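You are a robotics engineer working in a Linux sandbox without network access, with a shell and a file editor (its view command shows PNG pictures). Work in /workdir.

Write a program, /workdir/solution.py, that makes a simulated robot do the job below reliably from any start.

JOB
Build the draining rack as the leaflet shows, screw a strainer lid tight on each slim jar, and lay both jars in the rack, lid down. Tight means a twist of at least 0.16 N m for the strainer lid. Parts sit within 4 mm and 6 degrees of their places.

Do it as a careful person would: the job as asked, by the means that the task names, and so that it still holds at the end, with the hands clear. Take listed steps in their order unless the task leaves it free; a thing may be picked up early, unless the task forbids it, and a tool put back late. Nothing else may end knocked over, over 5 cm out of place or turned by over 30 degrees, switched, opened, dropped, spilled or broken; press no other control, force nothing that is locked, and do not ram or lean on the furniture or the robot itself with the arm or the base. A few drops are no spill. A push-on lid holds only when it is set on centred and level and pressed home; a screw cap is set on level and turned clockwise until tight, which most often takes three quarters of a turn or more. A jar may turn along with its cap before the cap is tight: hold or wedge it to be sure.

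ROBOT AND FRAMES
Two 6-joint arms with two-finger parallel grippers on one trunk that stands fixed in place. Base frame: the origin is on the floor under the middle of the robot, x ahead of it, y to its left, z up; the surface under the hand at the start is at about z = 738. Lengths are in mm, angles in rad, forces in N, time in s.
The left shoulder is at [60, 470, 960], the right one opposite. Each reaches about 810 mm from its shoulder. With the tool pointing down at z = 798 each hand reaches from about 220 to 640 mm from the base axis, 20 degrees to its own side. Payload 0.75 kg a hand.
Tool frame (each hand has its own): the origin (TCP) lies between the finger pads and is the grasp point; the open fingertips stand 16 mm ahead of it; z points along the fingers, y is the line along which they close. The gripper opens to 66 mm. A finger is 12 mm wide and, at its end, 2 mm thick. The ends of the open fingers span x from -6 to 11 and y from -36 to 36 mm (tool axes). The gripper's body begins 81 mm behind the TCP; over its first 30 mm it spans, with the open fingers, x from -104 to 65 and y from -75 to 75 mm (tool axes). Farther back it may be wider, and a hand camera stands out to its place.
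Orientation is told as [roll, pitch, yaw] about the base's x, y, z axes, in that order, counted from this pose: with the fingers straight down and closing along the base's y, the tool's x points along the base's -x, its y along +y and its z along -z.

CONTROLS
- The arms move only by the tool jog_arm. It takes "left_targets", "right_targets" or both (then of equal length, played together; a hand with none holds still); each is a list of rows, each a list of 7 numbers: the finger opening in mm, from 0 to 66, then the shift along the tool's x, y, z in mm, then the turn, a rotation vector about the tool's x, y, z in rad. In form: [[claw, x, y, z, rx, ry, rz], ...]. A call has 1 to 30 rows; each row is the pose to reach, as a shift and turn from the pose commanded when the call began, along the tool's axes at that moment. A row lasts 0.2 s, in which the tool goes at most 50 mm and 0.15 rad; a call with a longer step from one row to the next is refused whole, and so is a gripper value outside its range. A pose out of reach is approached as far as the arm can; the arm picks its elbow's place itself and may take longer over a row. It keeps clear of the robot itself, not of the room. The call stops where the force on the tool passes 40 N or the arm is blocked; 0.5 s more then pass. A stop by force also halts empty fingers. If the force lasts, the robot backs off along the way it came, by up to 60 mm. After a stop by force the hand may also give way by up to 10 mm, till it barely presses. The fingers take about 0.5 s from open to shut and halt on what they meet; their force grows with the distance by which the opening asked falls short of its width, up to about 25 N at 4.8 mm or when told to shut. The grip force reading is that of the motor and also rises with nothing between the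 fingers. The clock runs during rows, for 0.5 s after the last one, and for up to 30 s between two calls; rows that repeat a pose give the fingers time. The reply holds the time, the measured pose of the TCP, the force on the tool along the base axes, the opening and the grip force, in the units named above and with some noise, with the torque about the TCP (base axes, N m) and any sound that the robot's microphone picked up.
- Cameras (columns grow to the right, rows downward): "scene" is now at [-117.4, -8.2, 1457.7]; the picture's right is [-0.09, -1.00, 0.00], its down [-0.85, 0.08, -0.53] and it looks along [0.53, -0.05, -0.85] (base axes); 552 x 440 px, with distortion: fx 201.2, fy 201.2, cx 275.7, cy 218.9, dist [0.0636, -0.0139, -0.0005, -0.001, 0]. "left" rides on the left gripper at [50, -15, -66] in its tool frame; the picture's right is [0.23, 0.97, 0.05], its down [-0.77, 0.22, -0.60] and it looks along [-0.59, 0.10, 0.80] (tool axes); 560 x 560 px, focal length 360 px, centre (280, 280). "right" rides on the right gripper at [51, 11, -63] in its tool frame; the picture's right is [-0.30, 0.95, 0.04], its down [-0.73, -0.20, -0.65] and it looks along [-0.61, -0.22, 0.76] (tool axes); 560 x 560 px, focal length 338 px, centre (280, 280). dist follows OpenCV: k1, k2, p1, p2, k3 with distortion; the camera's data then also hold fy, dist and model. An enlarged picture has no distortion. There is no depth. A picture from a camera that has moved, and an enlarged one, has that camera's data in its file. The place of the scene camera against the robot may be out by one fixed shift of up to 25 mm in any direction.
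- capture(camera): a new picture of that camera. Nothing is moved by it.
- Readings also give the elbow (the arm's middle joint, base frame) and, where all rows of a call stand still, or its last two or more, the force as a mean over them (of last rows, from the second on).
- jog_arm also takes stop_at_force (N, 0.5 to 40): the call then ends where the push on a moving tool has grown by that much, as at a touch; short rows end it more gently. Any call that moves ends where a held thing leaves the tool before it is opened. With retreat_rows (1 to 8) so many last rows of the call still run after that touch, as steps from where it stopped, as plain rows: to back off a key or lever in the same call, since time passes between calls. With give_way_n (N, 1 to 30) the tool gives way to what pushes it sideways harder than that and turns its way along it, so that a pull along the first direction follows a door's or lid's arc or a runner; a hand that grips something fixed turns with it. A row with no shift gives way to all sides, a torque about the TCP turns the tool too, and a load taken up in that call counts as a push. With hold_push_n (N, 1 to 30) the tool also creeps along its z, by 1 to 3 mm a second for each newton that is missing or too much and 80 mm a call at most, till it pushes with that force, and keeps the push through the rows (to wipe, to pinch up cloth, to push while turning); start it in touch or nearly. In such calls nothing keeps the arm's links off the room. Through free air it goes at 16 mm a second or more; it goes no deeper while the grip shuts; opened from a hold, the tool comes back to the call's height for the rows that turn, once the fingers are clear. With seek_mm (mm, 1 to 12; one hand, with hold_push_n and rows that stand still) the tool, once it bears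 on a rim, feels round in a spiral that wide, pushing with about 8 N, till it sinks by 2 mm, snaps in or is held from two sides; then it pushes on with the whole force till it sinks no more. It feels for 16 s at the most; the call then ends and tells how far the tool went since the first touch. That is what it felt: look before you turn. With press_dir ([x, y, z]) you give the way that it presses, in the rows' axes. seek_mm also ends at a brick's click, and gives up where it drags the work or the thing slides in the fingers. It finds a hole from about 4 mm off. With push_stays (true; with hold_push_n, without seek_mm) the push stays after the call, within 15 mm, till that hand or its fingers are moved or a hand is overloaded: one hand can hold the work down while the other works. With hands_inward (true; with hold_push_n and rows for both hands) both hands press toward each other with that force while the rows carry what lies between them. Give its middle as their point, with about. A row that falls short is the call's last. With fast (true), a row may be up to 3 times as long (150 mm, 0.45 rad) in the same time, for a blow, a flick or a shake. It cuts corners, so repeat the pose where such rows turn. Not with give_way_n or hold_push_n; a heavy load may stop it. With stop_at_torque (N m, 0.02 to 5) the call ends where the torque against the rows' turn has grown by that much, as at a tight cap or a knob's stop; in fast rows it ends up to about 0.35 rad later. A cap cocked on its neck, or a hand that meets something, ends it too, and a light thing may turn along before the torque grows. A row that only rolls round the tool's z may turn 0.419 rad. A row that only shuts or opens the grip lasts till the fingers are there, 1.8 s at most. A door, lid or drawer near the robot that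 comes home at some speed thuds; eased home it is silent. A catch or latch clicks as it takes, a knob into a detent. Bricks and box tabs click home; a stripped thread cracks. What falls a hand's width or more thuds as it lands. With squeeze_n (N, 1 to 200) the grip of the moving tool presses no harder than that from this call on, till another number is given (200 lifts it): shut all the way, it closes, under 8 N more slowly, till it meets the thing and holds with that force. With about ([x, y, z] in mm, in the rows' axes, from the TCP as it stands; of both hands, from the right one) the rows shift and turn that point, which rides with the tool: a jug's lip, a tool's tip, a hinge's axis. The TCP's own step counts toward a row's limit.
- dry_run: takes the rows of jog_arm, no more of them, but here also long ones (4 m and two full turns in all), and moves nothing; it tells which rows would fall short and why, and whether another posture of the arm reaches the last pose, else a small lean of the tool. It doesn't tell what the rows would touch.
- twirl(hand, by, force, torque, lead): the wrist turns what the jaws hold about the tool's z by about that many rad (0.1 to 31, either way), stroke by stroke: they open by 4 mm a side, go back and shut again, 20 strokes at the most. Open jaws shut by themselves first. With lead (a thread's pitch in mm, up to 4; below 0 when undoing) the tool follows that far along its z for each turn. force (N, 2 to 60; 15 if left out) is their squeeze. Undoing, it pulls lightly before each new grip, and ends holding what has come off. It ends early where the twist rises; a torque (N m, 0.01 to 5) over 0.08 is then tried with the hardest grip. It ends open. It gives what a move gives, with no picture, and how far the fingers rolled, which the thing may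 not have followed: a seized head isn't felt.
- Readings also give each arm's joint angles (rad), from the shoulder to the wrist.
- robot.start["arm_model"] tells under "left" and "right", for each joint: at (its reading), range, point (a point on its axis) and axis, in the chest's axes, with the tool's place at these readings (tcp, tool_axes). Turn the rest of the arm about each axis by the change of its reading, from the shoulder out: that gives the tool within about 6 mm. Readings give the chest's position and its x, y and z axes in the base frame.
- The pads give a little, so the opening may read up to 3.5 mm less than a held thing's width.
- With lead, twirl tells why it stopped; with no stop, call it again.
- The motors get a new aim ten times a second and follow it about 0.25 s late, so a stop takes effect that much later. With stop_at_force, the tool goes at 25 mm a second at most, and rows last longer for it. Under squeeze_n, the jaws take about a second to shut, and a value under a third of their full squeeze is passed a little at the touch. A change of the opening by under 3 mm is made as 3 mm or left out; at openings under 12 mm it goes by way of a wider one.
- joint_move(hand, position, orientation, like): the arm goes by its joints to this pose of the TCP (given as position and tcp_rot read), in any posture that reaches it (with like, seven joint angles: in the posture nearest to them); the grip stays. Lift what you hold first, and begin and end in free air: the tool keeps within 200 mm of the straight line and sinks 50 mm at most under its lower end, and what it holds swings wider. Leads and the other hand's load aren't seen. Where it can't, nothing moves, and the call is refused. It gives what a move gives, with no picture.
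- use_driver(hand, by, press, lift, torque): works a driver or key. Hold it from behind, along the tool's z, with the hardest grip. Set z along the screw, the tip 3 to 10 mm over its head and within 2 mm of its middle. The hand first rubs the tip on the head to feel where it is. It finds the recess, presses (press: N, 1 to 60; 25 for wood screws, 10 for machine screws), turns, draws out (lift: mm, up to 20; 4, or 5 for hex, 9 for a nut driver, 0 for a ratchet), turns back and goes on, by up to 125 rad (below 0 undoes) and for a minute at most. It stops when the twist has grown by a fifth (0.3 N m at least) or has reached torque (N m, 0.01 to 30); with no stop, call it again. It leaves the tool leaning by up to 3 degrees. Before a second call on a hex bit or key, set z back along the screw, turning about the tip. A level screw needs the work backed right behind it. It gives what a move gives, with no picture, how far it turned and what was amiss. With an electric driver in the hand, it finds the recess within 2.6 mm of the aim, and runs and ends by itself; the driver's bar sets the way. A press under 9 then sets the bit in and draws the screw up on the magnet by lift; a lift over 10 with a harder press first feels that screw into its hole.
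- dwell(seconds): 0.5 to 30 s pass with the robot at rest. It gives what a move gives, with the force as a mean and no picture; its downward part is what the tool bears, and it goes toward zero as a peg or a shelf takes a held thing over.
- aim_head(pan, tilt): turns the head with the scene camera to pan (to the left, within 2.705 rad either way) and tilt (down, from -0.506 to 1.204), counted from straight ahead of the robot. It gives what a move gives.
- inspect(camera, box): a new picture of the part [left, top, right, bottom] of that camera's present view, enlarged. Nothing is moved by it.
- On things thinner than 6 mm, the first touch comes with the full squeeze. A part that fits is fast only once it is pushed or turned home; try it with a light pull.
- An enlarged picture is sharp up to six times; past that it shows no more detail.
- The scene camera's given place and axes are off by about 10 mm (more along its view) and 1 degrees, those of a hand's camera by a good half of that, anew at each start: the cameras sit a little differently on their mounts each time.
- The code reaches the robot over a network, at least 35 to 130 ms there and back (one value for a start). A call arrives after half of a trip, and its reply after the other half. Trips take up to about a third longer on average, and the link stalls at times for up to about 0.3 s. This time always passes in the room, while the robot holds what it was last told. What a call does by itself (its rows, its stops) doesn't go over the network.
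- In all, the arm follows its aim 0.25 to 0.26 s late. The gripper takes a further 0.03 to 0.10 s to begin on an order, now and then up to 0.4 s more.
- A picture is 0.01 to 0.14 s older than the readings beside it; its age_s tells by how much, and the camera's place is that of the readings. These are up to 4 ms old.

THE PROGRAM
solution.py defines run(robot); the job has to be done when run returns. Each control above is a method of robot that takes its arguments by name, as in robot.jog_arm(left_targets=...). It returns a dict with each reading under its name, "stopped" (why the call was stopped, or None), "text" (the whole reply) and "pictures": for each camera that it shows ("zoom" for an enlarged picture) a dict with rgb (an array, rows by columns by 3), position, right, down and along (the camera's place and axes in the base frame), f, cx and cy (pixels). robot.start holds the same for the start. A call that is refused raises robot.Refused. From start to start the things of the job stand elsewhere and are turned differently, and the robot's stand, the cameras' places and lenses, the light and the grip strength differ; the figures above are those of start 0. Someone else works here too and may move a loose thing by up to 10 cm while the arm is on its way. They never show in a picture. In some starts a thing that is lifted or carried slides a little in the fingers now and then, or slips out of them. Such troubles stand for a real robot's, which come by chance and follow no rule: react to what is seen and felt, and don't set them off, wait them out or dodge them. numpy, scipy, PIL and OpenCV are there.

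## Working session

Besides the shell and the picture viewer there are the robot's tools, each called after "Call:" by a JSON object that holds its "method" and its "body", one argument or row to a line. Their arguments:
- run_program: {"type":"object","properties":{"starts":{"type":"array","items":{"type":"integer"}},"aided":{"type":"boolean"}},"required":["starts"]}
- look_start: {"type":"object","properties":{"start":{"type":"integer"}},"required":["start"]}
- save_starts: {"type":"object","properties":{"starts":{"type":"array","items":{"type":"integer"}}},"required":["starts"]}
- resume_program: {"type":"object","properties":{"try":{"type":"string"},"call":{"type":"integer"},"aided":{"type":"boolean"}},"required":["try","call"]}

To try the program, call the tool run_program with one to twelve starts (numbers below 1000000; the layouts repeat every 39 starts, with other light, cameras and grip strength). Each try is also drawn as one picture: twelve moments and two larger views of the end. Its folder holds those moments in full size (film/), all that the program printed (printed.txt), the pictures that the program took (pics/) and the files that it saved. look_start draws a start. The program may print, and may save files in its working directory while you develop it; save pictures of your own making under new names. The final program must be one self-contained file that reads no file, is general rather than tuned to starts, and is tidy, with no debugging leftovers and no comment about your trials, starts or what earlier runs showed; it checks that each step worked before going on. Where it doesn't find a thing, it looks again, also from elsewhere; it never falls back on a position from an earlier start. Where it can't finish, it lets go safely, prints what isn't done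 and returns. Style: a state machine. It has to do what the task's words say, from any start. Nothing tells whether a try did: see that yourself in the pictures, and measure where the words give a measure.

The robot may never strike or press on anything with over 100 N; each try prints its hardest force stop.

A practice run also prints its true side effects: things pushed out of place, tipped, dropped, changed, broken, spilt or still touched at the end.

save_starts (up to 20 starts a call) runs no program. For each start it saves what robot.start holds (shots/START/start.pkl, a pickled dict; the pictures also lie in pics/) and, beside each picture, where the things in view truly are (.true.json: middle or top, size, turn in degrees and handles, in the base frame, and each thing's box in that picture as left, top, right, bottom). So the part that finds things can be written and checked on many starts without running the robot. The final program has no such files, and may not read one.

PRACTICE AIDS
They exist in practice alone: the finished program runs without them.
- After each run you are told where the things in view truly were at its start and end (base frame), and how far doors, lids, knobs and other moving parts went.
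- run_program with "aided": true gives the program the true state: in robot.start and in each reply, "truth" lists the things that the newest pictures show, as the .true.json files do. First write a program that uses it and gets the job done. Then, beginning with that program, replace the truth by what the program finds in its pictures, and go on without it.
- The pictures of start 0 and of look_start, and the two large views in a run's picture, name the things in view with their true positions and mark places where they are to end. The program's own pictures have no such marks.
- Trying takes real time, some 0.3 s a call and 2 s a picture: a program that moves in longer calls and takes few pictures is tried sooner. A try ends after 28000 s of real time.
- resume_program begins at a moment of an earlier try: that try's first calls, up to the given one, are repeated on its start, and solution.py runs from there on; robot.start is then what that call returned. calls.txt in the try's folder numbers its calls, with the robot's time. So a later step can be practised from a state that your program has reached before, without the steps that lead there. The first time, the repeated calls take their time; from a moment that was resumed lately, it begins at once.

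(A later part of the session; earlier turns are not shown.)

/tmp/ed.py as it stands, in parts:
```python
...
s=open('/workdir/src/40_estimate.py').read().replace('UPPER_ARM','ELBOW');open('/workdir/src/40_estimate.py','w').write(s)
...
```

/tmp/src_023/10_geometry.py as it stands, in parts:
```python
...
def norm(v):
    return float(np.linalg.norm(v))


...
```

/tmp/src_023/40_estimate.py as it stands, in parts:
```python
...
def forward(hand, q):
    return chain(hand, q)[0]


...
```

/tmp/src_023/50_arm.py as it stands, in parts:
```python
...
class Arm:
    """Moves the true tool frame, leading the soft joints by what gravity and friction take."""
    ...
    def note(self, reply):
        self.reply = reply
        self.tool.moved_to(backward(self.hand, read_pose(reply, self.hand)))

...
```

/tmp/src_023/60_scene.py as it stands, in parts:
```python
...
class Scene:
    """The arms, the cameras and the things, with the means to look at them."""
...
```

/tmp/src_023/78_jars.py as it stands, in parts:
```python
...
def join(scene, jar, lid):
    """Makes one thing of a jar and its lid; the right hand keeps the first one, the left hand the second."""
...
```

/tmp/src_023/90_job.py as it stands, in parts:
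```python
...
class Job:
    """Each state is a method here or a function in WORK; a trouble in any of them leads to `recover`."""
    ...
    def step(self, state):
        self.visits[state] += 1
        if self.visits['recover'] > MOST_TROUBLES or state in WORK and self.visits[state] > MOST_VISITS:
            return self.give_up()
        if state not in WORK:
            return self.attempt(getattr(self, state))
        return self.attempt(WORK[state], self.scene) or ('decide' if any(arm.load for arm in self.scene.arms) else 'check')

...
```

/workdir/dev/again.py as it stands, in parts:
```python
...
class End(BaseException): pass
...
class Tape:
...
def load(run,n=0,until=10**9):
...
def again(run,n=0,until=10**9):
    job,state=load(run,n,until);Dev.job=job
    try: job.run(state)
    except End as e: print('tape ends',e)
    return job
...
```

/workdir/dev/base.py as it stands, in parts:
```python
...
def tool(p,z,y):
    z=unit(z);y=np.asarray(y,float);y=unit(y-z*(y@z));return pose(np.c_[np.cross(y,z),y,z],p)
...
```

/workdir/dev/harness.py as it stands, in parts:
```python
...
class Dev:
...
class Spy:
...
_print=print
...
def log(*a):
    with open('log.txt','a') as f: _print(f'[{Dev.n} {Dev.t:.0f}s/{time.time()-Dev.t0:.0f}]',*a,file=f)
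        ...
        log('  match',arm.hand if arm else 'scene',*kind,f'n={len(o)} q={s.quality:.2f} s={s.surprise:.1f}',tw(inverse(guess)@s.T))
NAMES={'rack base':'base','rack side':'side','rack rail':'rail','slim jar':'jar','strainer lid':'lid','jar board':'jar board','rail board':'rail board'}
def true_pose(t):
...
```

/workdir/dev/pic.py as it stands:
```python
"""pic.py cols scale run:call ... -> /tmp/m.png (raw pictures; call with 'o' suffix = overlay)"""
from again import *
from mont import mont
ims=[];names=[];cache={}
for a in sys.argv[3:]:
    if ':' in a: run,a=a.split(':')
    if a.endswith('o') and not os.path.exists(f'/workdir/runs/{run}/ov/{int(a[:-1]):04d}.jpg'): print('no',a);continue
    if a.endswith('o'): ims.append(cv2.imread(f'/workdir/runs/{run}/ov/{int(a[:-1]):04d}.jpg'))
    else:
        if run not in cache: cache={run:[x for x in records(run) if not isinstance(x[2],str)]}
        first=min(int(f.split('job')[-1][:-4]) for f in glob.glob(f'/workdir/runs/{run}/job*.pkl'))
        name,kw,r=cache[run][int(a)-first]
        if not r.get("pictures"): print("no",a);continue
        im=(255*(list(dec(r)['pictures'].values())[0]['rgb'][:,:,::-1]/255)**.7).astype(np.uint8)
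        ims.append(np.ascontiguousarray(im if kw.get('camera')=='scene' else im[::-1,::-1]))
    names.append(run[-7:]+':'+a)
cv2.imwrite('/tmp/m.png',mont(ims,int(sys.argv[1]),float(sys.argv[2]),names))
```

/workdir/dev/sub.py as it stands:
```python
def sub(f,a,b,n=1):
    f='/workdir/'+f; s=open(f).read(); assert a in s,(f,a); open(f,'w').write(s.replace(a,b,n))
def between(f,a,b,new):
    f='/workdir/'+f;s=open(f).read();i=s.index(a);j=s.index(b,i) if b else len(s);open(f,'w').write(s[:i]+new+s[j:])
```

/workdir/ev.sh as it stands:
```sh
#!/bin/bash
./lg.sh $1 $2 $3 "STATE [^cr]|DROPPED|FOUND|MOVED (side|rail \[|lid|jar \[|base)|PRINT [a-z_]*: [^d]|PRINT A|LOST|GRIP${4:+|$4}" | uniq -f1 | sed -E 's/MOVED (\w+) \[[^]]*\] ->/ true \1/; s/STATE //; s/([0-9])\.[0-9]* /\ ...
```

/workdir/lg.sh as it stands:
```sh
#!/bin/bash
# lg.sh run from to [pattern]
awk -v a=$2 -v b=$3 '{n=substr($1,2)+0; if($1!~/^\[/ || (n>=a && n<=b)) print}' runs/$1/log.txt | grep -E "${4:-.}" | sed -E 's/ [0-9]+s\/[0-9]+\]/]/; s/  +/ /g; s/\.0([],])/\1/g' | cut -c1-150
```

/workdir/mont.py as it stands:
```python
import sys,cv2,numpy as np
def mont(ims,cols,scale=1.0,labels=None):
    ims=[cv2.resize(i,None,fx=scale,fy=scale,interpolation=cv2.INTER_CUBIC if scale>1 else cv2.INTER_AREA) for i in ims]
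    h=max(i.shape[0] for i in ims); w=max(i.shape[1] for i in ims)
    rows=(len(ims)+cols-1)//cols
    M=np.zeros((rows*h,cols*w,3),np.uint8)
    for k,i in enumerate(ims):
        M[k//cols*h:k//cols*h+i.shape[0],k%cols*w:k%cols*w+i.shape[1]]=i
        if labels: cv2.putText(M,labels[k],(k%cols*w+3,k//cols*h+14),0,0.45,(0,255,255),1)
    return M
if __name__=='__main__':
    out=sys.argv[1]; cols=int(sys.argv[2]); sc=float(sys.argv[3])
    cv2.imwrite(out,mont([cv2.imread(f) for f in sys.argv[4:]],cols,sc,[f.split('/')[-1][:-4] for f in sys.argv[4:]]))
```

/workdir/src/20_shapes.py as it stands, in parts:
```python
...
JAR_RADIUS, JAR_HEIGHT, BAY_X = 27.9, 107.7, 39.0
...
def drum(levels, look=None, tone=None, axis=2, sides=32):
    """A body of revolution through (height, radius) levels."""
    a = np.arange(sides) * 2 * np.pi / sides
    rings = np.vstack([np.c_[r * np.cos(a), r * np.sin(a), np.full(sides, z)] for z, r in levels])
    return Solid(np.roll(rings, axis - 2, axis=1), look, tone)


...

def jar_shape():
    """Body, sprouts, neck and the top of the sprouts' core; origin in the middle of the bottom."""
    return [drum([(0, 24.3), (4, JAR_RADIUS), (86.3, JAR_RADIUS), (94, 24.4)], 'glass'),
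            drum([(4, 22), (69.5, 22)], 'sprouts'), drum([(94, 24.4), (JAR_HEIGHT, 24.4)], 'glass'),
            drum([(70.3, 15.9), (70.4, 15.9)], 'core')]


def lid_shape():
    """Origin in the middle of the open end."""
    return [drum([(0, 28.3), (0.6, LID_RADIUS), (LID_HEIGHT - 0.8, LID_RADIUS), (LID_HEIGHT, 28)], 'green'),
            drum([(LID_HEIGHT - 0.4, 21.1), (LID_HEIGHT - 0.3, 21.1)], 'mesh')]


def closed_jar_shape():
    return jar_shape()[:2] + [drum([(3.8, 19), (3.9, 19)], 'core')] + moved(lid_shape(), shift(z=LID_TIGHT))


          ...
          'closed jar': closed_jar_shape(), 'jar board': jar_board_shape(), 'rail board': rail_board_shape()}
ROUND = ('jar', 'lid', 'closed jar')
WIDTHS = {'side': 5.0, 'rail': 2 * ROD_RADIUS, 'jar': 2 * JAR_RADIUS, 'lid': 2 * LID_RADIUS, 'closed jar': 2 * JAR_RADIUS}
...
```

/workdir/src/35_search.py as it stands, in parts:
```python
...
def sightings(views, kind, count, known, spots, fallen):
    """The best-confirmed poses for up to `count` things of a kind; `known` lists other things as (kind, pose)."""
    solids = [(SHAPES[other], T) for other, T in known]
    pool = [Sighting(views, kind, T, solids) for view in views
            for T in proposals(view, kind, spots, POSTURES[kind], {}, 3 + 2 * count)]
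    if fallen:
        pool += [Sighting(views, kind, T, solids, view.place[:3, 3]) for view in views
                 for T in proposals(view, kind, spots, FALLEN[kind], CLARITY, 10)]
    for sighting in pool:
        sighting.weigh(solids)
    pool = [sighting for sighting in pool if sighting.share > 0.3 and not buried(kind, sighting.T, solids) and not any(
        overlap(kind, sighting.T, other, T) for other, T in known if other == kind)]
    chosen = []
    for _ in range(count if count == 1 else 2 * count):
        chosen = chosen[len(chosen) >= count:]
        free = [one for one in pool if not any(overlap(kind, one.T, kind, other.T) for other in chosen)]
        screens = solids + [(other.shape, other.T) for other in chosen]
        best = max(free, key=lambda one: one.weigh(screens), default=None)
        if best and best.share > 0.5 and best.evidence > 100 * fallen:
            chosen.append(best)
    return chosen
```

View /tmp/m.png

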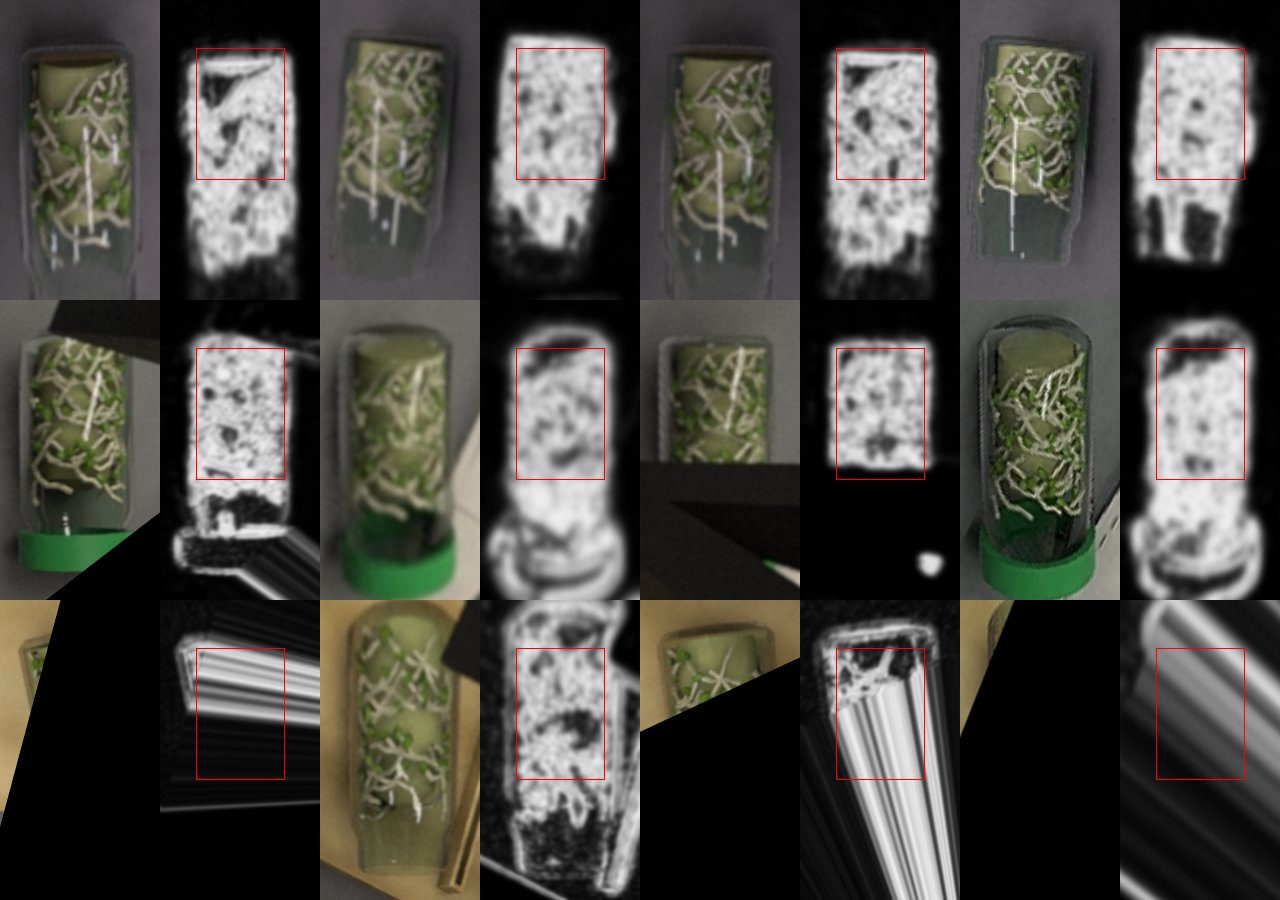

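```bash
cd /workdir && ./py - <<'E'
from sub import sub, between
between('src/20_shapes.py',"def jar_shape","def lid_shape",'''def jar_shape():
    """Body, loose and dense sprouts, neck and the top of the sprouts' core; origin in the middle of the bottom."""
    return [drum([(0, 24.3), (4, JAR_RADIUS), (86.3, JAR_RADIUS), (94, 24.4)], 'glass'),
            drum([(2, 26), (83, 26)], 'sprouts', 'glass'), drum([(4, 22), (69.5, 22)]),
            drum([(94, 24.4), (JAR_HEIGHT, 24.4)], 'glass'), drum([(70.3, 15.9), (70.4, 15.9)], 'core')]


''')
sub('src/20_shapes.py',"jar_shape()[:2]","jar_shape()[:3]")
sub('src/20_shapes.py',"ROUND = ('jar', 'lid', 'closed jar')","JARS = ('jar', 'closed jar')\nROUND = JARS + ('lid',)")
sub('src/35_search.py',"for other, T in known if other == kind)]","for other, T in known if other in (JARS if kind in JARS else [kind]))]")
E
(./py dev/t_fall.py 024_start48:521 023_start1:801 2>&1 | head -34 > /tmp/a.txt &  ./py dev/t_fall.py 023_start1:759 023_start0:996 023_start11:831 2>&1 | head -60; wait; cat /tmp/a.txt); cat dev/t_det.py
```

```text
closed jar 1 fallen True 24s 60
  * [626. -57.  25.] tilt 90 ev 360 share 0.63 n 10 True [ 0.6 -0.8  0. ]
    [626. -57.  26.] tilt 83 ev 291 share 0.59 n 3 True [ 0.6 -0.8  0.1]
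    [628. -57.  24.] tilt 81 ev 258 share 0.58 n 1 True [ 0.5 -0.8  0.2]
[('jar', [626.0, -54.0, 769.0], 89), ('lid', [659.0, -92.0, 770.0], 89)] 743.0
closed jar 1 fallen True 23s 60
    [439. -92.  56.] tilt 1 ev 692 share 0.83 n 19 True [0. 0. 1.]
    [432. -93.  64.] tilt 0 ev 582 share 0.76 n 1 False [0. 0. 1.]
    [443. -85.  55.] tilt 8 ev 151 share 0.58 n 1 True [-0.  -0.1  1. ]
closed jar 1 fallen True 23s 60
    [440. -93.  55.] tilt 1 ev 620 share 0.79 n 19 True [0. 0. 1.]
    [432. -92.  62.] tilt 0 ev 488 share 0.71 n 2 False [0. 0. 1.]
  * [423.   8.  29.] tilt 90 ev 389 share 0.64 n 1 True [-0.8  0.7  0. ]
[('jar', [424.0, 8.0, 766.0], 89), ('lid', [385.0, 40.0, 767.0], 89)] 736.0
closed jar 1 fallen True 27s 60
  * [ 513. -130.   33.] tilt 90 ev 494 share 0.65 n 14 True [ 0.6 -0.8  0. ]
    [ 516. -131.   30.] tilt 83 ev 417 share 0.62 n 4 True [ 0.6 -0.8  0.1]
    [ 512. -131.   37.] tilt 94 ev 410 share 0.61 n 2 True [ 0.6 -0.8 -0.1]
[('jar', [507.0, -128.0, 781.0], 89), ('lid', [537.0, -168.0, 782.0], 89)] 745.0
jar 1 fallen True 12s 60
  * [532. -88.  26.] tilt 94 ev 411 share 0.65 n 16 True [ 0.2  1.  -0.1]
    [531. -86.  31.] tilt 82 ev 317 share 0.60 n 1 True [0.1 1.  0.1]
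    [ 528. -109.   28.] tilt 95 ev 272 share 0.57 n 5 True [-0.1 -1.  -0.1]
[('jar', [535.0, -84.0, 775.0], 90)] 746.0
lid 1 fallen True 11s 60
  * [ 412. -223.   14.] tilt 9 ev 618 share 0.95 n 25 True [-0.1  0.1  1. ]
    [ 412. -223.   14.] tilt 167 ev 355 share 0.91 n 19 True [ 0.2 -0.1 -1. ]
    [ 412. -223.   13.] tilt 172 ev 308 share 0.88 n 3 True [ 0.1  0.1 -1. ]
jar 1 fallen True 10s 60
  * [ 464. -368.   37.] tilt 98 ev 146 share 0.61 n 6 True [-0.9 -0.3 -0.1]
    [ 462. -368.   39.] tilt 102 ev 144 share 0.62 n 4 True [-0.9 -0.3 -0.2]
    [ 461. -367.   39.] tilt 88 ev 128 share 0.59 n 2 True [-1.  -0.2  0. ]
[('jar', [626.0, -54.0, 769.0], 89), ('jar', [470.0, -362.0, 777.0], 90), ('lid', [421.0, -222.0, 754.0], 10), ('lid', [659.0, -92.0, 770.0], 89)] 743.0
from replay import *
Q={}
_M=Match
class Match(_M):
    def __init__(s,view,shape,*a):
        _M.__init__(s,view,shape,*a);kind=([k for k in SHAPES if SHAPES[k][0] is shape[0]]+['f'])[0]
        if s.quality: Q.setdefault((view.arm.hand[0] if view.arm else 's')+kind,[]).append('%d%s'%(s.quality*100,'!%.0f'%s.surprise if s.surprise>3.5 else ''))
import lib;lib.Match=Match
Dev.quiet=len(sys.argv)<4
for run in RUNS[int(sys.argv[1]):int(sys.argv[2])]:
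    D,sc,view=open_run(run);vs=[view(i) for i in range(3)];Q.clear()
    it=iter([4,10,9,8,7,5,6,11,17,16,15,14,12,13]);sc.picture=lambda *a:view(next(it));sc.travel=lambda *a:None
    t0=time.time()
    ok=[sc.discover(kind,vs) for kind in ('lid','jar','rail','base')]
    for arm in sc.arms: hv=sc.calibrate(arm)
    for v in vs: v.place=inverse(sc.table.place)@sc.head.place
    ok+=[sc.discover('side',hv[3:]+vs[1:2])]+[sc.discover(k,vs) for k in ('rail board','jar board')]
    print(run,all(ok) or ok,'%.0fs'%(time.time()-t0),'table %.1f'%(sc.table.at[2]-[t for t in Dev.truth if t['name']=='rack base'][0]['foot_top_z'][0]))
    out=[]
    for th in sc.things:
            c=apply(th.place,HULLS[th.kind].centre)
            ts=[t for t in Dev.truth if NAMES.get(t['name'])==th.kind]
            if ts:
                t=min(ts,key=lambda t:norm(c-t['centre']));e=(c-t['centre']);a=wrap(heading(th.T[:3,0])-heading(true_pose(t)[:3,0]))/DEG
                if 'rail' in th.kind: a=(a+90)%180-90
                out.append('%s(%.0f %.0f %.0f %.0f°)'%(th.kind[0],*e,a))
    print('  ',*out);print('  ',*[k+':'+','.join(v) for k,v in Q.items() if 'base' in k or any('!' in x for x in v)])
```

```bash
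cd /workdir && cat > dev/t_survey.py <<'E'
from again import *
import again as A
_s=A.sightings
def sightings(views,kind,*a):
    r=_s(views,kind,*a);out.append(kind+' '+','.join('%.0f/%.2f'%(s.evidence,s.share) for s in r));return r
A.sightings=sightings
def stop(*a): raise End('')
Scene.find_fingers=stop
def tape_move(sc,arm,*a):
    rec=sc.robot._r.rec
    while rec and rec[0][0]=='jog_arm' and arm.hand+'_targets' in rec[0][1]: arm.note(sc.robot.jog_arm())
Scene.travel=tape_move
_rec=A.records
def records(run):
    with open(f'/workdir/runs/{run}/rec.pkl','rb') as f: return [pickle.load(f) for _ in range(20)]
A.records=records
for run in sys.argv[1:]:
    out=[];run=os.path.basename(run)
    if not os.path.exists(f'/workdir/runs/{run}/job0.pkl'): continue
    Dev.offline=1;os.chdir('/tmp/w');job=Dev.job=Job(Spy(Tape(records(run))))
    try: job.step('survey')
    except End as e: pass
    errs=[]
    for th in job.scene.things:
        ts=[t for t in Dev.truth if NAMES.get(t['name'])==th.kind]
        errs.append(th.middle-min(ts,key=lambda t:norm(th.middle-t['centre']))['centre'])
    errs=np.array(errs);errs-=np.median(errs,axis=0)
    A._print(run,*out,np.linalg.norm(errs,axis=1).round().astype(int))
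E
(./py dev/t_survey.py runs/024_* > /tmp/a.txt & ./py dev/t_survey.py runs/020_*; wait; cat /tmp/a.txt) 2>&1
```

```text
020_start0 lid 236/0.88,189/0.90 jar 346/0.79,289/0.79 rail 346/0.81,337/0.82,327/0.83 base 710/0.93 [2 1 4 3 3 4 4 1]
020_start1 lid 141/0.69,82/0.70 jar 346/0.78,176/0.77 rail 247/0.69,234/0.69,233/0.69 base 253/0.80 [2 2 2 2 3 3 3 2]
020_start10 lid 210/0.84,197/0.83 jar 373/0.81,236/0.69 rail 211/0.74,198/0.71,190/0.70 base 662/0.90 [3 4 1 2 1 3 2 0]
020_start11 lid 210/0.84,182/0.86 jar 343/0.77,213/0.83 rail 233/0.78,225/0.75,223/0.75 base 287/0.76 [4 1 5 2 7 8 7 3]
020_start2 lid 227/0.86,214/0.88 jar 399/0.84,336/0.76 rail 256/0.75,229/0.72,211/0.68 base 630/0.87 [1 2 2 3 4 4 5 1]
020_start3 lid 218/0.83,142/0.83 jar 374/0.81,357/0.84 rail 231/0.72,191/0.66,176/0.66 base 282/0.83 [1 1 1 2 1 1 1 1]
020_start4 lid 222/0.85,208/0.84 jar 345/0.79,296/0.83 rail 197/0.72,197/0.71,196/0.71 base 734/0.93 [3 2 1 3 1 1 1 1]
020_start5 lid 223/0.88,217/0.84 jar 348/0.81,338/0.80 rail 232/0.75,212/0.71,166/0.69 base 539/0.83 [4 2 2 2 3 3 3 2]
020_start6 lid 251/0.92,176/0.89 jar 420/0.85,268/0.79 rail 224/0.74,212/0.73,155/0.66 base 265/0.77 [3 1 2 1 2 6 9 1]
020_start7 lid 228/0.86,155/0.85 jar 348/0.78,306/0.78 rail 288/0.76,270/0.74,254/0.73 base 215/0.75 [2 3 2 1 3 3 3 1]
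020_start8 lid 203/0.88,199/0.81 jar 406/0.83,330/0.81 rail 210/0.70,181/0.67,177/0.66 base 608/0.86 [4 2 2 1 2 1 1 1]
020_start9 lid 263/0.92,260/0.91 jar 305/0.81,304/0.75 rail 169/0.66,154/0.66,148/0.67 base 317/0.84 [1 1 2 1 2 1 1 1]
024_start39 lid 198/0.81,173/0.79 jar 360/0.80,357/0.80 rail 236/0.73,228/0.71,205/0.70 base 744/0.95 [1 2 1 2 1 2 1 1]
024_start40 lid 243/0.94,131/0.90 jar 407/0.83,196/0.80 rail 320/0.78,305/0.75,301/0.72 base 256/0.79 [1 2 1 3 4 3 3 1]
024_start41 lid 254/0.91,247/0.90 jar 351/0.78,315/0.79 rail 217/0.72,199/0.69,183/0.68 base 553/0.82 [1 2 4 2 6 6 5 1]
024_start42 lid 267/0.92,132/0.89 jar 363/0.79,325/0.87 rail 314/0.77,305/0.74,296/0.77 base 282/0.79 [0 0 1 2 2 2 2 1]
024_start43 lid 231/0.88,227/0.86 jar 389/0.82,303/0.83 rail 216/0.71,212/0.71,189/0.68 base 730/0.93 [1 1 0 1 1 1 1 1]
024_start44 lid 256/0.91,211/0.90 jar 367/0.82,341/0.79 rail 260/0.76,209/0.68,183/0.69 base 518/0.84 [1 1 1 5 3 4 4 1]
024_start45 lid 255/0.92,253/0.93 jar 443/0.87,355/0.79 rail 230/0.73,204/0.69,178/0.67 base 284/0.84 [2 1 2 1 4 7 5 1]
024_start46 lid 233/0.89,184/0.89 jar 331/0.75,319/0.77 rail 287/0.78,266/0.76,242/0.73 base 247/0.79 [4 5 3 2 7 7 7 3]
024_start47 lid 136/0.70,120/0.78 jar 366/0.79,330/0.80 rail 354/0.82,333/0.81,321/0.79 base 497/0.90 [2 2 1 1 1 1 2 2]
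024_start48 lid 252/0.89,215/0.89 jar 337/0.77,250/0.80 rail 221/0.69,205/0.69,159/0.66 base 267/0.80 [1 2 1 1 2 2 2 1]
024_start49 lid 254/0.90,252/0.91 jar 332/0.80,304/0.73 rail 195/0.73,190/0.72,157/0.68 base 734/0.93 [1 1 1 3 1 2 2 1]
024_start50 lid 253/0.92,158/0.88 jar 302/0.74,200/0.82 rail 165/0.69,134/0.64,131/0.63 base 312/0.76 [2 1 3 1 4 5 5 1]
```

```bash
cd /workdir && ./ev.sh 024_start45 330 700 SLID | head -60; for s in 40 44; do n=$(grep -m1 "hold_jar: the" runs/024_start$s/log.txt | sed -E 's/^\[([0-9]+).*/\1/'); ./ev.sh 024_start$s $((n-14)) $((n+25)); done
```

```text
[338] take_jar
[339] GRIP right jar [ 591 -261 62] [ 0 0 77]
[356] stand_jar
[360] SLID jar [-5 -3 28 -1 -0 0 ]
[364]  true jar [448, -63, 789] -157 0
[366] take_jar
[366] GRIP right jar [490 -60 61] [ 0 0 77]
[369] LOST jar [489 -59 742]
[369] PRINT take_jar: the jar is not where it was
[374] search
[387] FOUND jar [448 -63 53] tilt 0 ev 539 sh 0.86
[387] hold_jar
[388] GRIP left jar [447 -64 52] [ 0 2 77]
[400] take_lid
[400] GRIP right lid [ 506 -180 16] [ 2 2 18]
[417] set_lid
[436] screw_lid
[477] put_jar_aside
[484]  true lid [374, -229, 839] 80 0
[484]  true jar [374, -229, 789] -154 0
[486] take_jar
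[487] GRIP right jar [ 611 -184 62] [ 0 0 77]
[500] stand_jar
[507]  true jar [450, -72, 789] -18 0
[509] hold_jar
[510] GRIP left jar [449 -73 54] [-0 2 77]
[522] take_lid
[522] GRIP right lid [ 514 -277 16] [ 3 1 18]
[536] set_lid
[644] PRINT set_lid: the lid does not go onto the neck
[652] hold_jar
[654] GRIP left jar [449 -73 53] [ 0 2 77]
[666] set_lid
[682] screw_lid
[423] stand_jar
[430]  true jar [463, -69, 799] -91 0
[432] hold_jar
[433] GRIP left jar [457 -71 54] [ 0 2 77]
[436] LOST jar [456 -71 745]
[436] PRINT hold_jar: the jar is not where it was
[441]  true jar [463, -13, 799] -90 0
[443] search
[457] FOUND jar [458 -16 53] tilt 0 ev 561 sh 0.84
[457] take_jar
[457] GRIP right jar [458 -15 53] [ 0 0 77]
[404] stand_jar
[411]  true jar [442, -80, 793] -149 0
[413] hold_jar
[414] GRIP left jar [443 -81 54] [ 0 2 77]
[417] LOST jar [443 -80 738]
[417] PRINT hold_jar: the jar is not where it was
[422]  true jar [446, -139, 793] -151 0
[424] search
[438] FOUND jar [ 448 -139 53] tilt 0 ev 553 sh 0.85
[438] take_jar
[438] GRIP right jar [ 447 -139 53] [ 0 0 77]
```

```bash
cd /workdir && ./lg.sh 024_start45 350 372; ./lg.sh 024_start45 536 650 'LID|SLID|UNSURE' | head -50; ./py dev/pic.py 4 0.6 024_start45:355o 356o 359o 360o 364o 368o 551o 553o
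```

```text
[355] carried jar [592, -259, 797] -> [593, -260, 810] -174.0 0
[356] match scene jar n=57 q=0.70 s=0.5 [ 0.12 -0.31 -0.54 -0.5 0.16 0.01]
[356] match right jar n=345 q=0.58 s=1.0 [-0.32 0.43 0.18 0.38 0.29 -0.05]
[356] STATE stand_jar
[359] carried jar [593, -260, 810] -> [455, -60, 791] -168.0 6
[360] match scene jar n=36 q=0.34 s=2.2 [-2.13 -2.55 -1.77 -0.56 0.5 -0.01]
[360] match right jar n=349 q=0.27 s=1.7 [ 0.57 0.29 0.6 0.16 -0.34 -0. ]
[360] match scene jar n=23 q=0.80 s=4.0 [-4.88 -5.42 25.24 -0.97 0.4 -0.06]
[360] match right jar n=305 q=0.33 s=2.1 [ 0.81 -0.02 3.55 -0.2 -0.88 -0. ]
[360] match right jar n=341 q=0.32 s=0.9 [ 6.2 4.18 -0.48 2.58 -3.36 0. ]
[360] match scene jar n=23 q=0.80 s=4.0 [-4.88 -5.42 25.24 -0.97 0.4 -0.06]
[360] SLID jar [-5.2 -3.9 28.9 -1. -0.4 0. ]
[363] STATE check
[364] MOVED jar [455, -60, 791] -> [448, -63, 789] -157.0 0
[366] match scene base n=98 q=0.92 s=0.2 [-0.03 -0.07 0.02 -0. 0. 0.07]
[366] match scene lid n=62 q=0.94 s=0.5 [ 0.06 0.06 -0.1 -0.08 -0.15 -0. ]
[366] match scene lid n=38 q=0.96 s=0.2 [ 0.02 0.06 -0.1 -0. -0.05 -0. ]
[366] match scene rail n=164 q=0.66 s=1.3 [ 0.04 -0.56 -1.14 -0.03 -0.43 0.19]
[366] match scene rail n=156 q=0.71 s=0.4 [-0.03 0.2 -0.25 0. -0.06 0.12]
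[366] match scene rail n=126 q=0.55 s=0.3 [ 0.07 -0.01 -0.11 -0.06 -0.16 0.1 ]
[366] match scene jar n=25 q=0.32 s=1.5 [ 0.23 2.27 0.14 0. -0. 0.06]
[366] match scene jar n=0 q=0.00 s=0.0 [0. 0. 0. 0. 0. 0.]
[366] STATE take_jar
[366] GRIP right jar [490. -60. 61.] [ 0. 0. 77.] z [ 0.2 0.3 -0.9] w 56 m -0.1
[369] match scene jar n=105 q=0.18 s=1.2 [ 0.58 1.67 0.4 -0.01 0.02 0.05]
[369] match right jar n=356 q=0.06 s=0.9 [-1.96 0.51 -0.26 -0.02 0.14 0.01]
[369] match scene jar n=111 q=0.33 s=3.0 [-12.7 -7.89 -1.05 -0.01 -0.14 -0.11]
[369] match right jar n=346 q=0.05 s=2.2 [ 4.38 -1.45 -1.52 -0.05 -0.25 -0.03]
[369] match right jar n=351 q=0.07 s=0.8 [ 1.63 -4.06 -0.12 -0.02 -0.04 -0. ]
[369] match scene jar n=111 q=0.33 s=3.0 [-12.7 -7.89 -1.05 -0.01 -0.14 -0.11]
[369] REFUTED jar [('s', 105, 0.18), ('r', 356, 0.06)]
[369] LOST jar [489.84 -59.46 742.28]
[369] PRINT take_jar: the jar is not where it was
[369] STATE recover
[371] STATE check
[536] LID [ 65.01 -203.7 37.12] [-0.39 -1.08] M 0.0 -0.03 q6 -1 56.1
[541] LID [ 0.42 0.4 150.32] [-0.54 -0.09] M -0.03 -0.07 q6 -140 55.9
[547] LID [ 0. 1.92 114.94] [-0.09 -0.53] M 0.01 -0.07 q6 -141 55.9
[553] LID [ -0.9 0.55 112.28] [-0.13 -0.52] M -0.03 -0.06 q6 -140 55.9
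[557] LID [ 1.87 2.67 109.71] [-0.67 -0.93] M -0.01 -0.03 q6 -140 55.9
[562] LID [ 2.5 2.69 125.87] [-0.19 -1.15] M 0.0 -0.07 q6 -140 55.7
[568] LID [ -0.89 2. 112.91] [ 0.74 -0.07] M 0.01 -0.06 q6 -140 55.7
[574] LID [ -1.02 2.51 113.25] [ 0.33 -0.42] M -0.01 -0.09 q6 -139 55.7
[578] LID [ 0.28 3.68 109.71] [-0.45 -0.68] M -0.07 -0.08 q6 -139 55.7
[583] LID [ 2. 4.41 123.43] [-0.5 -1.05] M 0.0 0.0 q6 -139 55.5
[589] LID [ -0.46 1.71 110.4 ] [ 0.12 -0. ] M -0.04 -0.01 q6 -139 55.5
[595] LID [ 0.55 3.87 114.41] [-0.08 -0.45] M 0.0 -0.02 q6 -139 55.5
[599] LID [ 1.46 4.9 109.56] [-0.43 -0.99] M -0.09 -0.07 q6 -139 55.5
[604] LID [ 0.47 4.46 122.59] [-0.45 -0.91] M 0.0 0.02 q6 -139 55.7
[610] LID [ 1.37 3.46 112.11] [-0.09 -0.52] M 0.03 -0.03 q6 -139 55.7
[616] LID [ 1.24 2.73 111.56] [ 0.13 -0.1 ] M -0.02 -0.02 q6 -138 55.7
[620] LID [ 1.9 4.23 109.32] [-0.44 -0.74] M -0.04 -0.02 q6 -138 55.7
[625] LID [ 0.99 4.29 122.01] [-0.56 -0.8 ] M -0.03 -0.01 q6 -138 55.7
[629] LID [ 1.66 2.71 112.59] [ 0.21 -0.31] M -0.02 0.0 q6 -139 55.7
[635] LID [ 2.57 2.48 109.34] [ 0.18 -0.11] M 0.02 0.0 q6 -138 55.7
[639] LID [ 4.6 4.39 109.36] [-0.54 -0.77] M -0.1 -0.07 q6 -138 55.5
no 355o
no 359o
no 364o
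no 368o
no 551o
```

View /tmp/m.png

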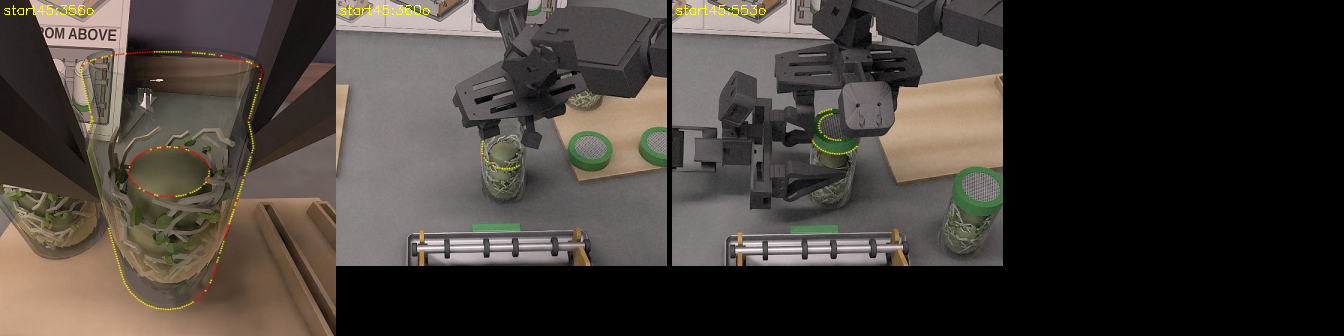

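```bash
cd /workdir && cat > dev/t_lid.py <<'E'
"""t_lid.py runs : true vs estimated lid offsets while setting the lid on"""
from again import *
import re
for run in sys.argv[1:]:
    run=os.path.basename(run);rec=[x for x in records(run) if not isinstance(x[2],str)];state='';row=[]
    for l in open(f'/workdir/runs/{run}/log.txt'):
        if 'STATE' in l:
            state=l.split()[-1]
            if row: _print(run,*row[2:][:int(os.environ.get('N',4))],sep='\n   ' if 'N' in os.environ else ' | ');row=[]
        if ' LID ' in l and state=='set_lid':
            n=int(l[1:].split()[0]);est=np.array(re.findall(r'LID \[([^]]*)\]',l)[0].split(),float)
            k=[i for i in range(n,n-4,-1) if rec[i][1].get('camera')=='scene']
            if not k: row.append('-');continue
            tr=rec[k[0]][2]['truth'];L=[t for t in tr if t['name']=='strainer lid'];J=[t for t in tr if t['name']=='slim jar']
            near=lambda ts:min(ts,key=lambda t:norm(np.subtract(t['centre'][:2],(447,-65))))
            d=np.subtract(near(L)['centre'],near(J)['centre'])+[0,0,46]
            row.append(f"{n} {est.round(1)} true {d.astype(int)} {near(J)['tilt']}/{near(L)['tilt']}")
E
sed -i 's/^from again import \*/from again import *\nfrom again import _print/' dev/t_lid.py; N=40 ./py dev/t_lid.py 024_start45; ./py dev/pic.py 3 0.8 024_start45:360 551 553 555 556 557
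```

```text
024_start45
   426 [ -0.1   1.6 113.2] true [ -1   0 112] 0/0
   432 [  1.1   0.8 114. ] true [  1  -1 113] 0/0
024_start45
   547 [  0.    1.9 114.9] true [  0   1 114] 0/1
   553 [ -0.9   0.6 112.3] true [ -1  -1 111] 0/1
   557 [  1.9   2.7 109.7] true [  2   2 108] 0/1
   562 [  2.5   2.7 125.9] true [  2   1 108] 0/3
   568 [ -0.9   2.  112.9] true [ -1   1 112] 0/3
   574 [ -1.    2.5 113.2] true [ -1   1 112] 0/2
   578 [  0.3   3.7 109.7] true [  1   3 108] 0/1
   583 [  2.    4.4 123.4] true [  1   3 108] 0/0
   589 [ -0.5   1.7 110.4] true [  0   1 109] 0/1
   595 [  0.6   3.9 114.4] true [  1   3 113] 0/0
   599 [  1.5   4.9 109.6] true [  2   4 108] 0/1
   604 [  0.5   4.5 122.6] true [  2   4 108] 0/0
   610 [  1.4   3.5 112.1] true [  2   2 110] 0/0
   616 [  1.2   2.7 111.6] true [  1   2 110] 0/1
   620 [  1.9   4.2 109.3] true [  2   3 108] 0/0
   625 [  1.    4.3 122. ] true [  3   4 108] 0/0
   629 [  1.7   2.7 112.6] true [  2   1 111] 0/1
   635 [  2.6   2.5 109.3] true [  3   1 108] 0/1
   639 [  4.6   4.4 109.4] true [  5   3 108] 0/0
024_start45
   674 [  0.6   0.1 112.9] true [  1  -1 112] 0/1
   678 [  0.6   0.1 112.7] true [  1  -1 112] 0/1
```

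View /tmp/m.png

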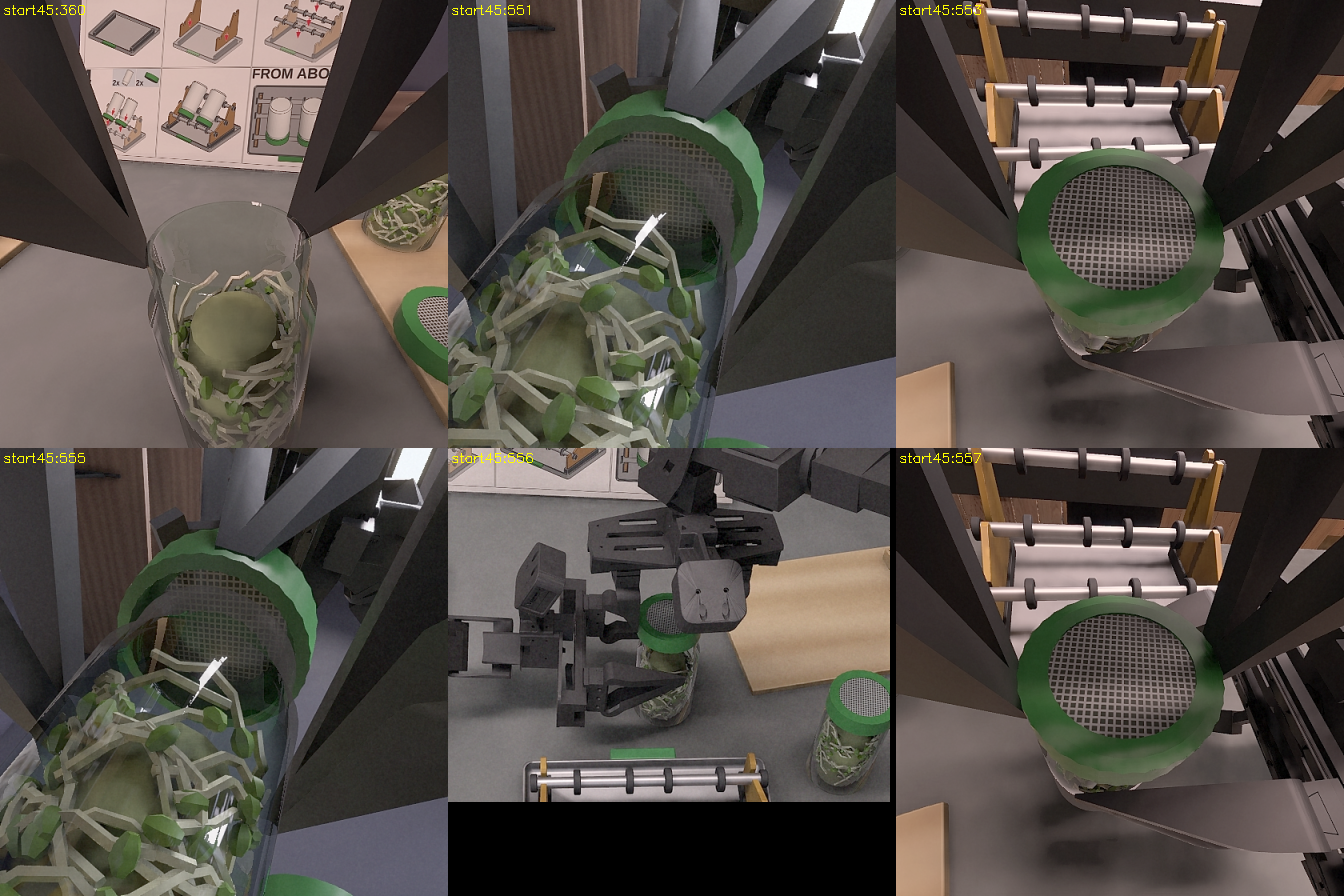

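```bash
cd /workdir && cat dev/rd.py; cat > dev/t_hunt.py <<'E'
from again import *
from again import _print
_f=Arm.follow
def follow(s,path,*a,**k):
    q=s.tool.q;_f(s,path,*a,**k)
    _print(Dev.n,s.hand[0],'want',((path[-1]-q)*1e3).round(1),'err',((s.tool.q-path[-1])*1e3).round(1),(forward(s.hand,s.tool.q)-forward(s.hand,path[-1]))[:3,3].round(1),s.command_known)
Arm.follow=follow
job=again(sys.argv[1],int(sys.argv[2]),int(sys.argv[3]));_print(job.scene.right.sticking,job.scene.right.tool.q)
E
./py dev/t_hunt.py 024_start45 536 600
```

```text
"""readings: rd.py run hand from to"""
from again import *
Dev.offline=1;run,h,a,b=sys.argv[1],sys.argv[2],int(sys.argv[3]),int(sys.argv[4])
first=min(int(f.split('job')[-1][:-4]) for f in glob.glob(f'/workdir/runs/{run}/job*.pkl'))
for n,(name,kw,r) in enumerate([x for x in records(run) if not isinstance(x[2],str)],first):
    if a<=n<=b and name!='inspect' and (h+'_targets' in kw or name!='jog_arm'):
        print(n,len(kw.get(h+'_targets',[])),*r[h+'_position'],'F',*r[h+'_force'],'M',*r[h+'_torque'],'w',r[h+'_gripper_width'],'q',*np.round(np.delete(r[h+'_joint angles'],2),2),r.get('sound') or '')
538 r want [  390.6    68.9  -521.     18.4   444.5 -2440.2] err [ 1.5 -7.4  9.6 -0.3 -6.3  1.6] [-0.9  0.2  1.2] True
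542 r want [ -2.   32.4  66.5   6.  -91.3  -4.3] err [ 1.1 -4.9 11.1 -2.8 -3.9 -1. ] [-1.2 -1.2 -0.6] True
543 r want [ -1.1   4.7 -11.3   2.7   3.9   0.8] err [ 1.5  0.8  5.5  0.1 -3.5  1. ] [-1.2  0.  -2.1] True
544 r want [-1.5 -0.9 -5.5 -0.1  3.5 -1. ] err [ 1.3 -0.  -5.6  0.6  3.1 -1.9] [-0.   1.2  1.7] True
548 r want [-0.3  3.4  1.  -5.5  3.1  6. ] err [ 0.2  1.   6.4  3.  -2.5 -3.1] [-1.4 -0.4 -2.4] True
549 r want [-0.2 -1.  -6.4 -3.   2.5  3.1] err [ 0.8 -7.   9.1 -2.9 -5.8  5.7] [-0.3 -0.5  1.2] True
550 r want [-0.8  7.  -9.1  3.   5.9 -5.7] err [ 0.3 -6.3 13.4  2.1 -9.6  3. ] [-1.1 -0.3 -0.5] True
554 r want [  0.1  20.1   0.5  -4.8 -12.6  -1.2] err [  0.6 -11.3  -6.7  -0.4   2.3   2.6] [1.6 1.9 8.2] True
558 r want [ 0.3 13.6  3.6 -3.1  2.4 -0.7] err [ -0.1 -11.   -4.3   0.   -2.1  -0.8] [2.  1.9 7.4] True
562 r want [  0.  -13.  -23.4  -0.2  36.3   0.6] err [  0.2 -10.3   8.9  -1.6  -7.   -0.4] [ 0.1 -0.2  3.1] True
563 r want [  7.   15.3  15.7 -12.1 -14.5  11.1] err [-0.7 -3.5 11.4  2.5 -7.7 -1.4] [-0.9 -0.7 -1.4] True
564 r want [  0.7   3.4 -11.4  -2.4   7.9   1.2] err [-0.1 -0.6  3.6 -0.2  0.4  0.2] [-0.6 -0.7 -0.8] True
565 r want [ 0.1  0.5 -3.6  0.2 -0.3 -0.3] err [ 0.3  2.  -4.2 -0.3  5.6  0.8] [-0.2 -0.   0.1] True
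569 r want [  2.9  -7.5  15.  -10.6 -15.7   8.5] err [ 2.3  1.1  0.7  1.1 -1.  -0.2] [-1.1  1.  -0.8] True
570 r want [-2.3 -1.2 -0.7 -1.   1.2  0.1] err [ 2.1  0.6 -2.3  2.1  3.8  3.6] [-1.3  1.   0.3] True
571 r want [-2.1 -0.7  2.3 -2.1 -3.8 -3.6] err [ 1.7 -3.6  5.1  1.  -3.7  3.1] [-1.   0.6  0.5] True
575 r want [  1.8  12.8  18.   -9.9 -29.6   5.1] err [  1.1  -7.9 -12.2  -0.6   9.7   7.4] [1.2 2.  8. ] True
579 r want [-0.8 13.3  4.4 -2.5 -3.9 -2. ] err [  1.2 -14.    1.   -1.4  -3.    1.3] [1.  1.6 7.5] True
583 r want [ -0.  -13.8 -22.2   0.1  35.9  -0.4] err [-1.3 -1.5  1.9  1.  -6.3 -2.6] [1.  0.3 0.4] True
584 r want [ 2.1 16.5  5.1 -6.8 -2.4  4.2] err [-0.4 -1.7  7.5 -0.4 -7.1 -0.2] [-0.1 -0.5 -1.3] True
585 r want [ 0.4  1.6 -7.5  0.5  7.2  0.1] err [ 0.4  0.5  7.5 -0.9 -3.7  0.9] [-1.  -0.9 -2.5] True
586 r want [-0.4 -0.5 -7.5  1.   3.7 -1. ] err [-0.2 -0.   7.5  0.5 -1.6  0.1] [-1.2 -1.2 -2.2] True
590 r want [ 0.3  0.5 -8.8 -1.7  6.8  0.9] err [ 0.1  2.   2.5 -1.8 -0.5  0.5] [-0.3 -0.7 -1.9] True
591 r want [-0.1 -2.1 -2.5  1.9  0.6 -0.6] err [ 0.4  1.  -5.   2.   4.7 -0.1] [-0.2  0.7  0.9] True
592 r want [-0.4 -1.   5.  -2.  -4.6  0.1] err [ 0.2 -0.9 -2.9  2.9 -0.5  1.3] [0.2 1.2 1.4] True
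596 r want [  0.1  14.6  18.5  -4.7 -26.5   1.2] err [ -0.  -12.9  -3.3   2.5   1.8   4.8] [1.  1.7 8.2] True
600 r want [ 0.7 13.8  2.8 -6.6  1.  -2.1] err [  2.2 -14.   -0.8  -2.8  -2.5   4.6] [1.  2.  8.1] True
tape ends 600 inspect
[[0.77 1.05 0.47 0.3  0.49 0.37]
 [1.   0.86 0.4  0.3  0.3  0.34]] [ 0.8   0.77  1.05  0.01  1.24 -2.42]
```

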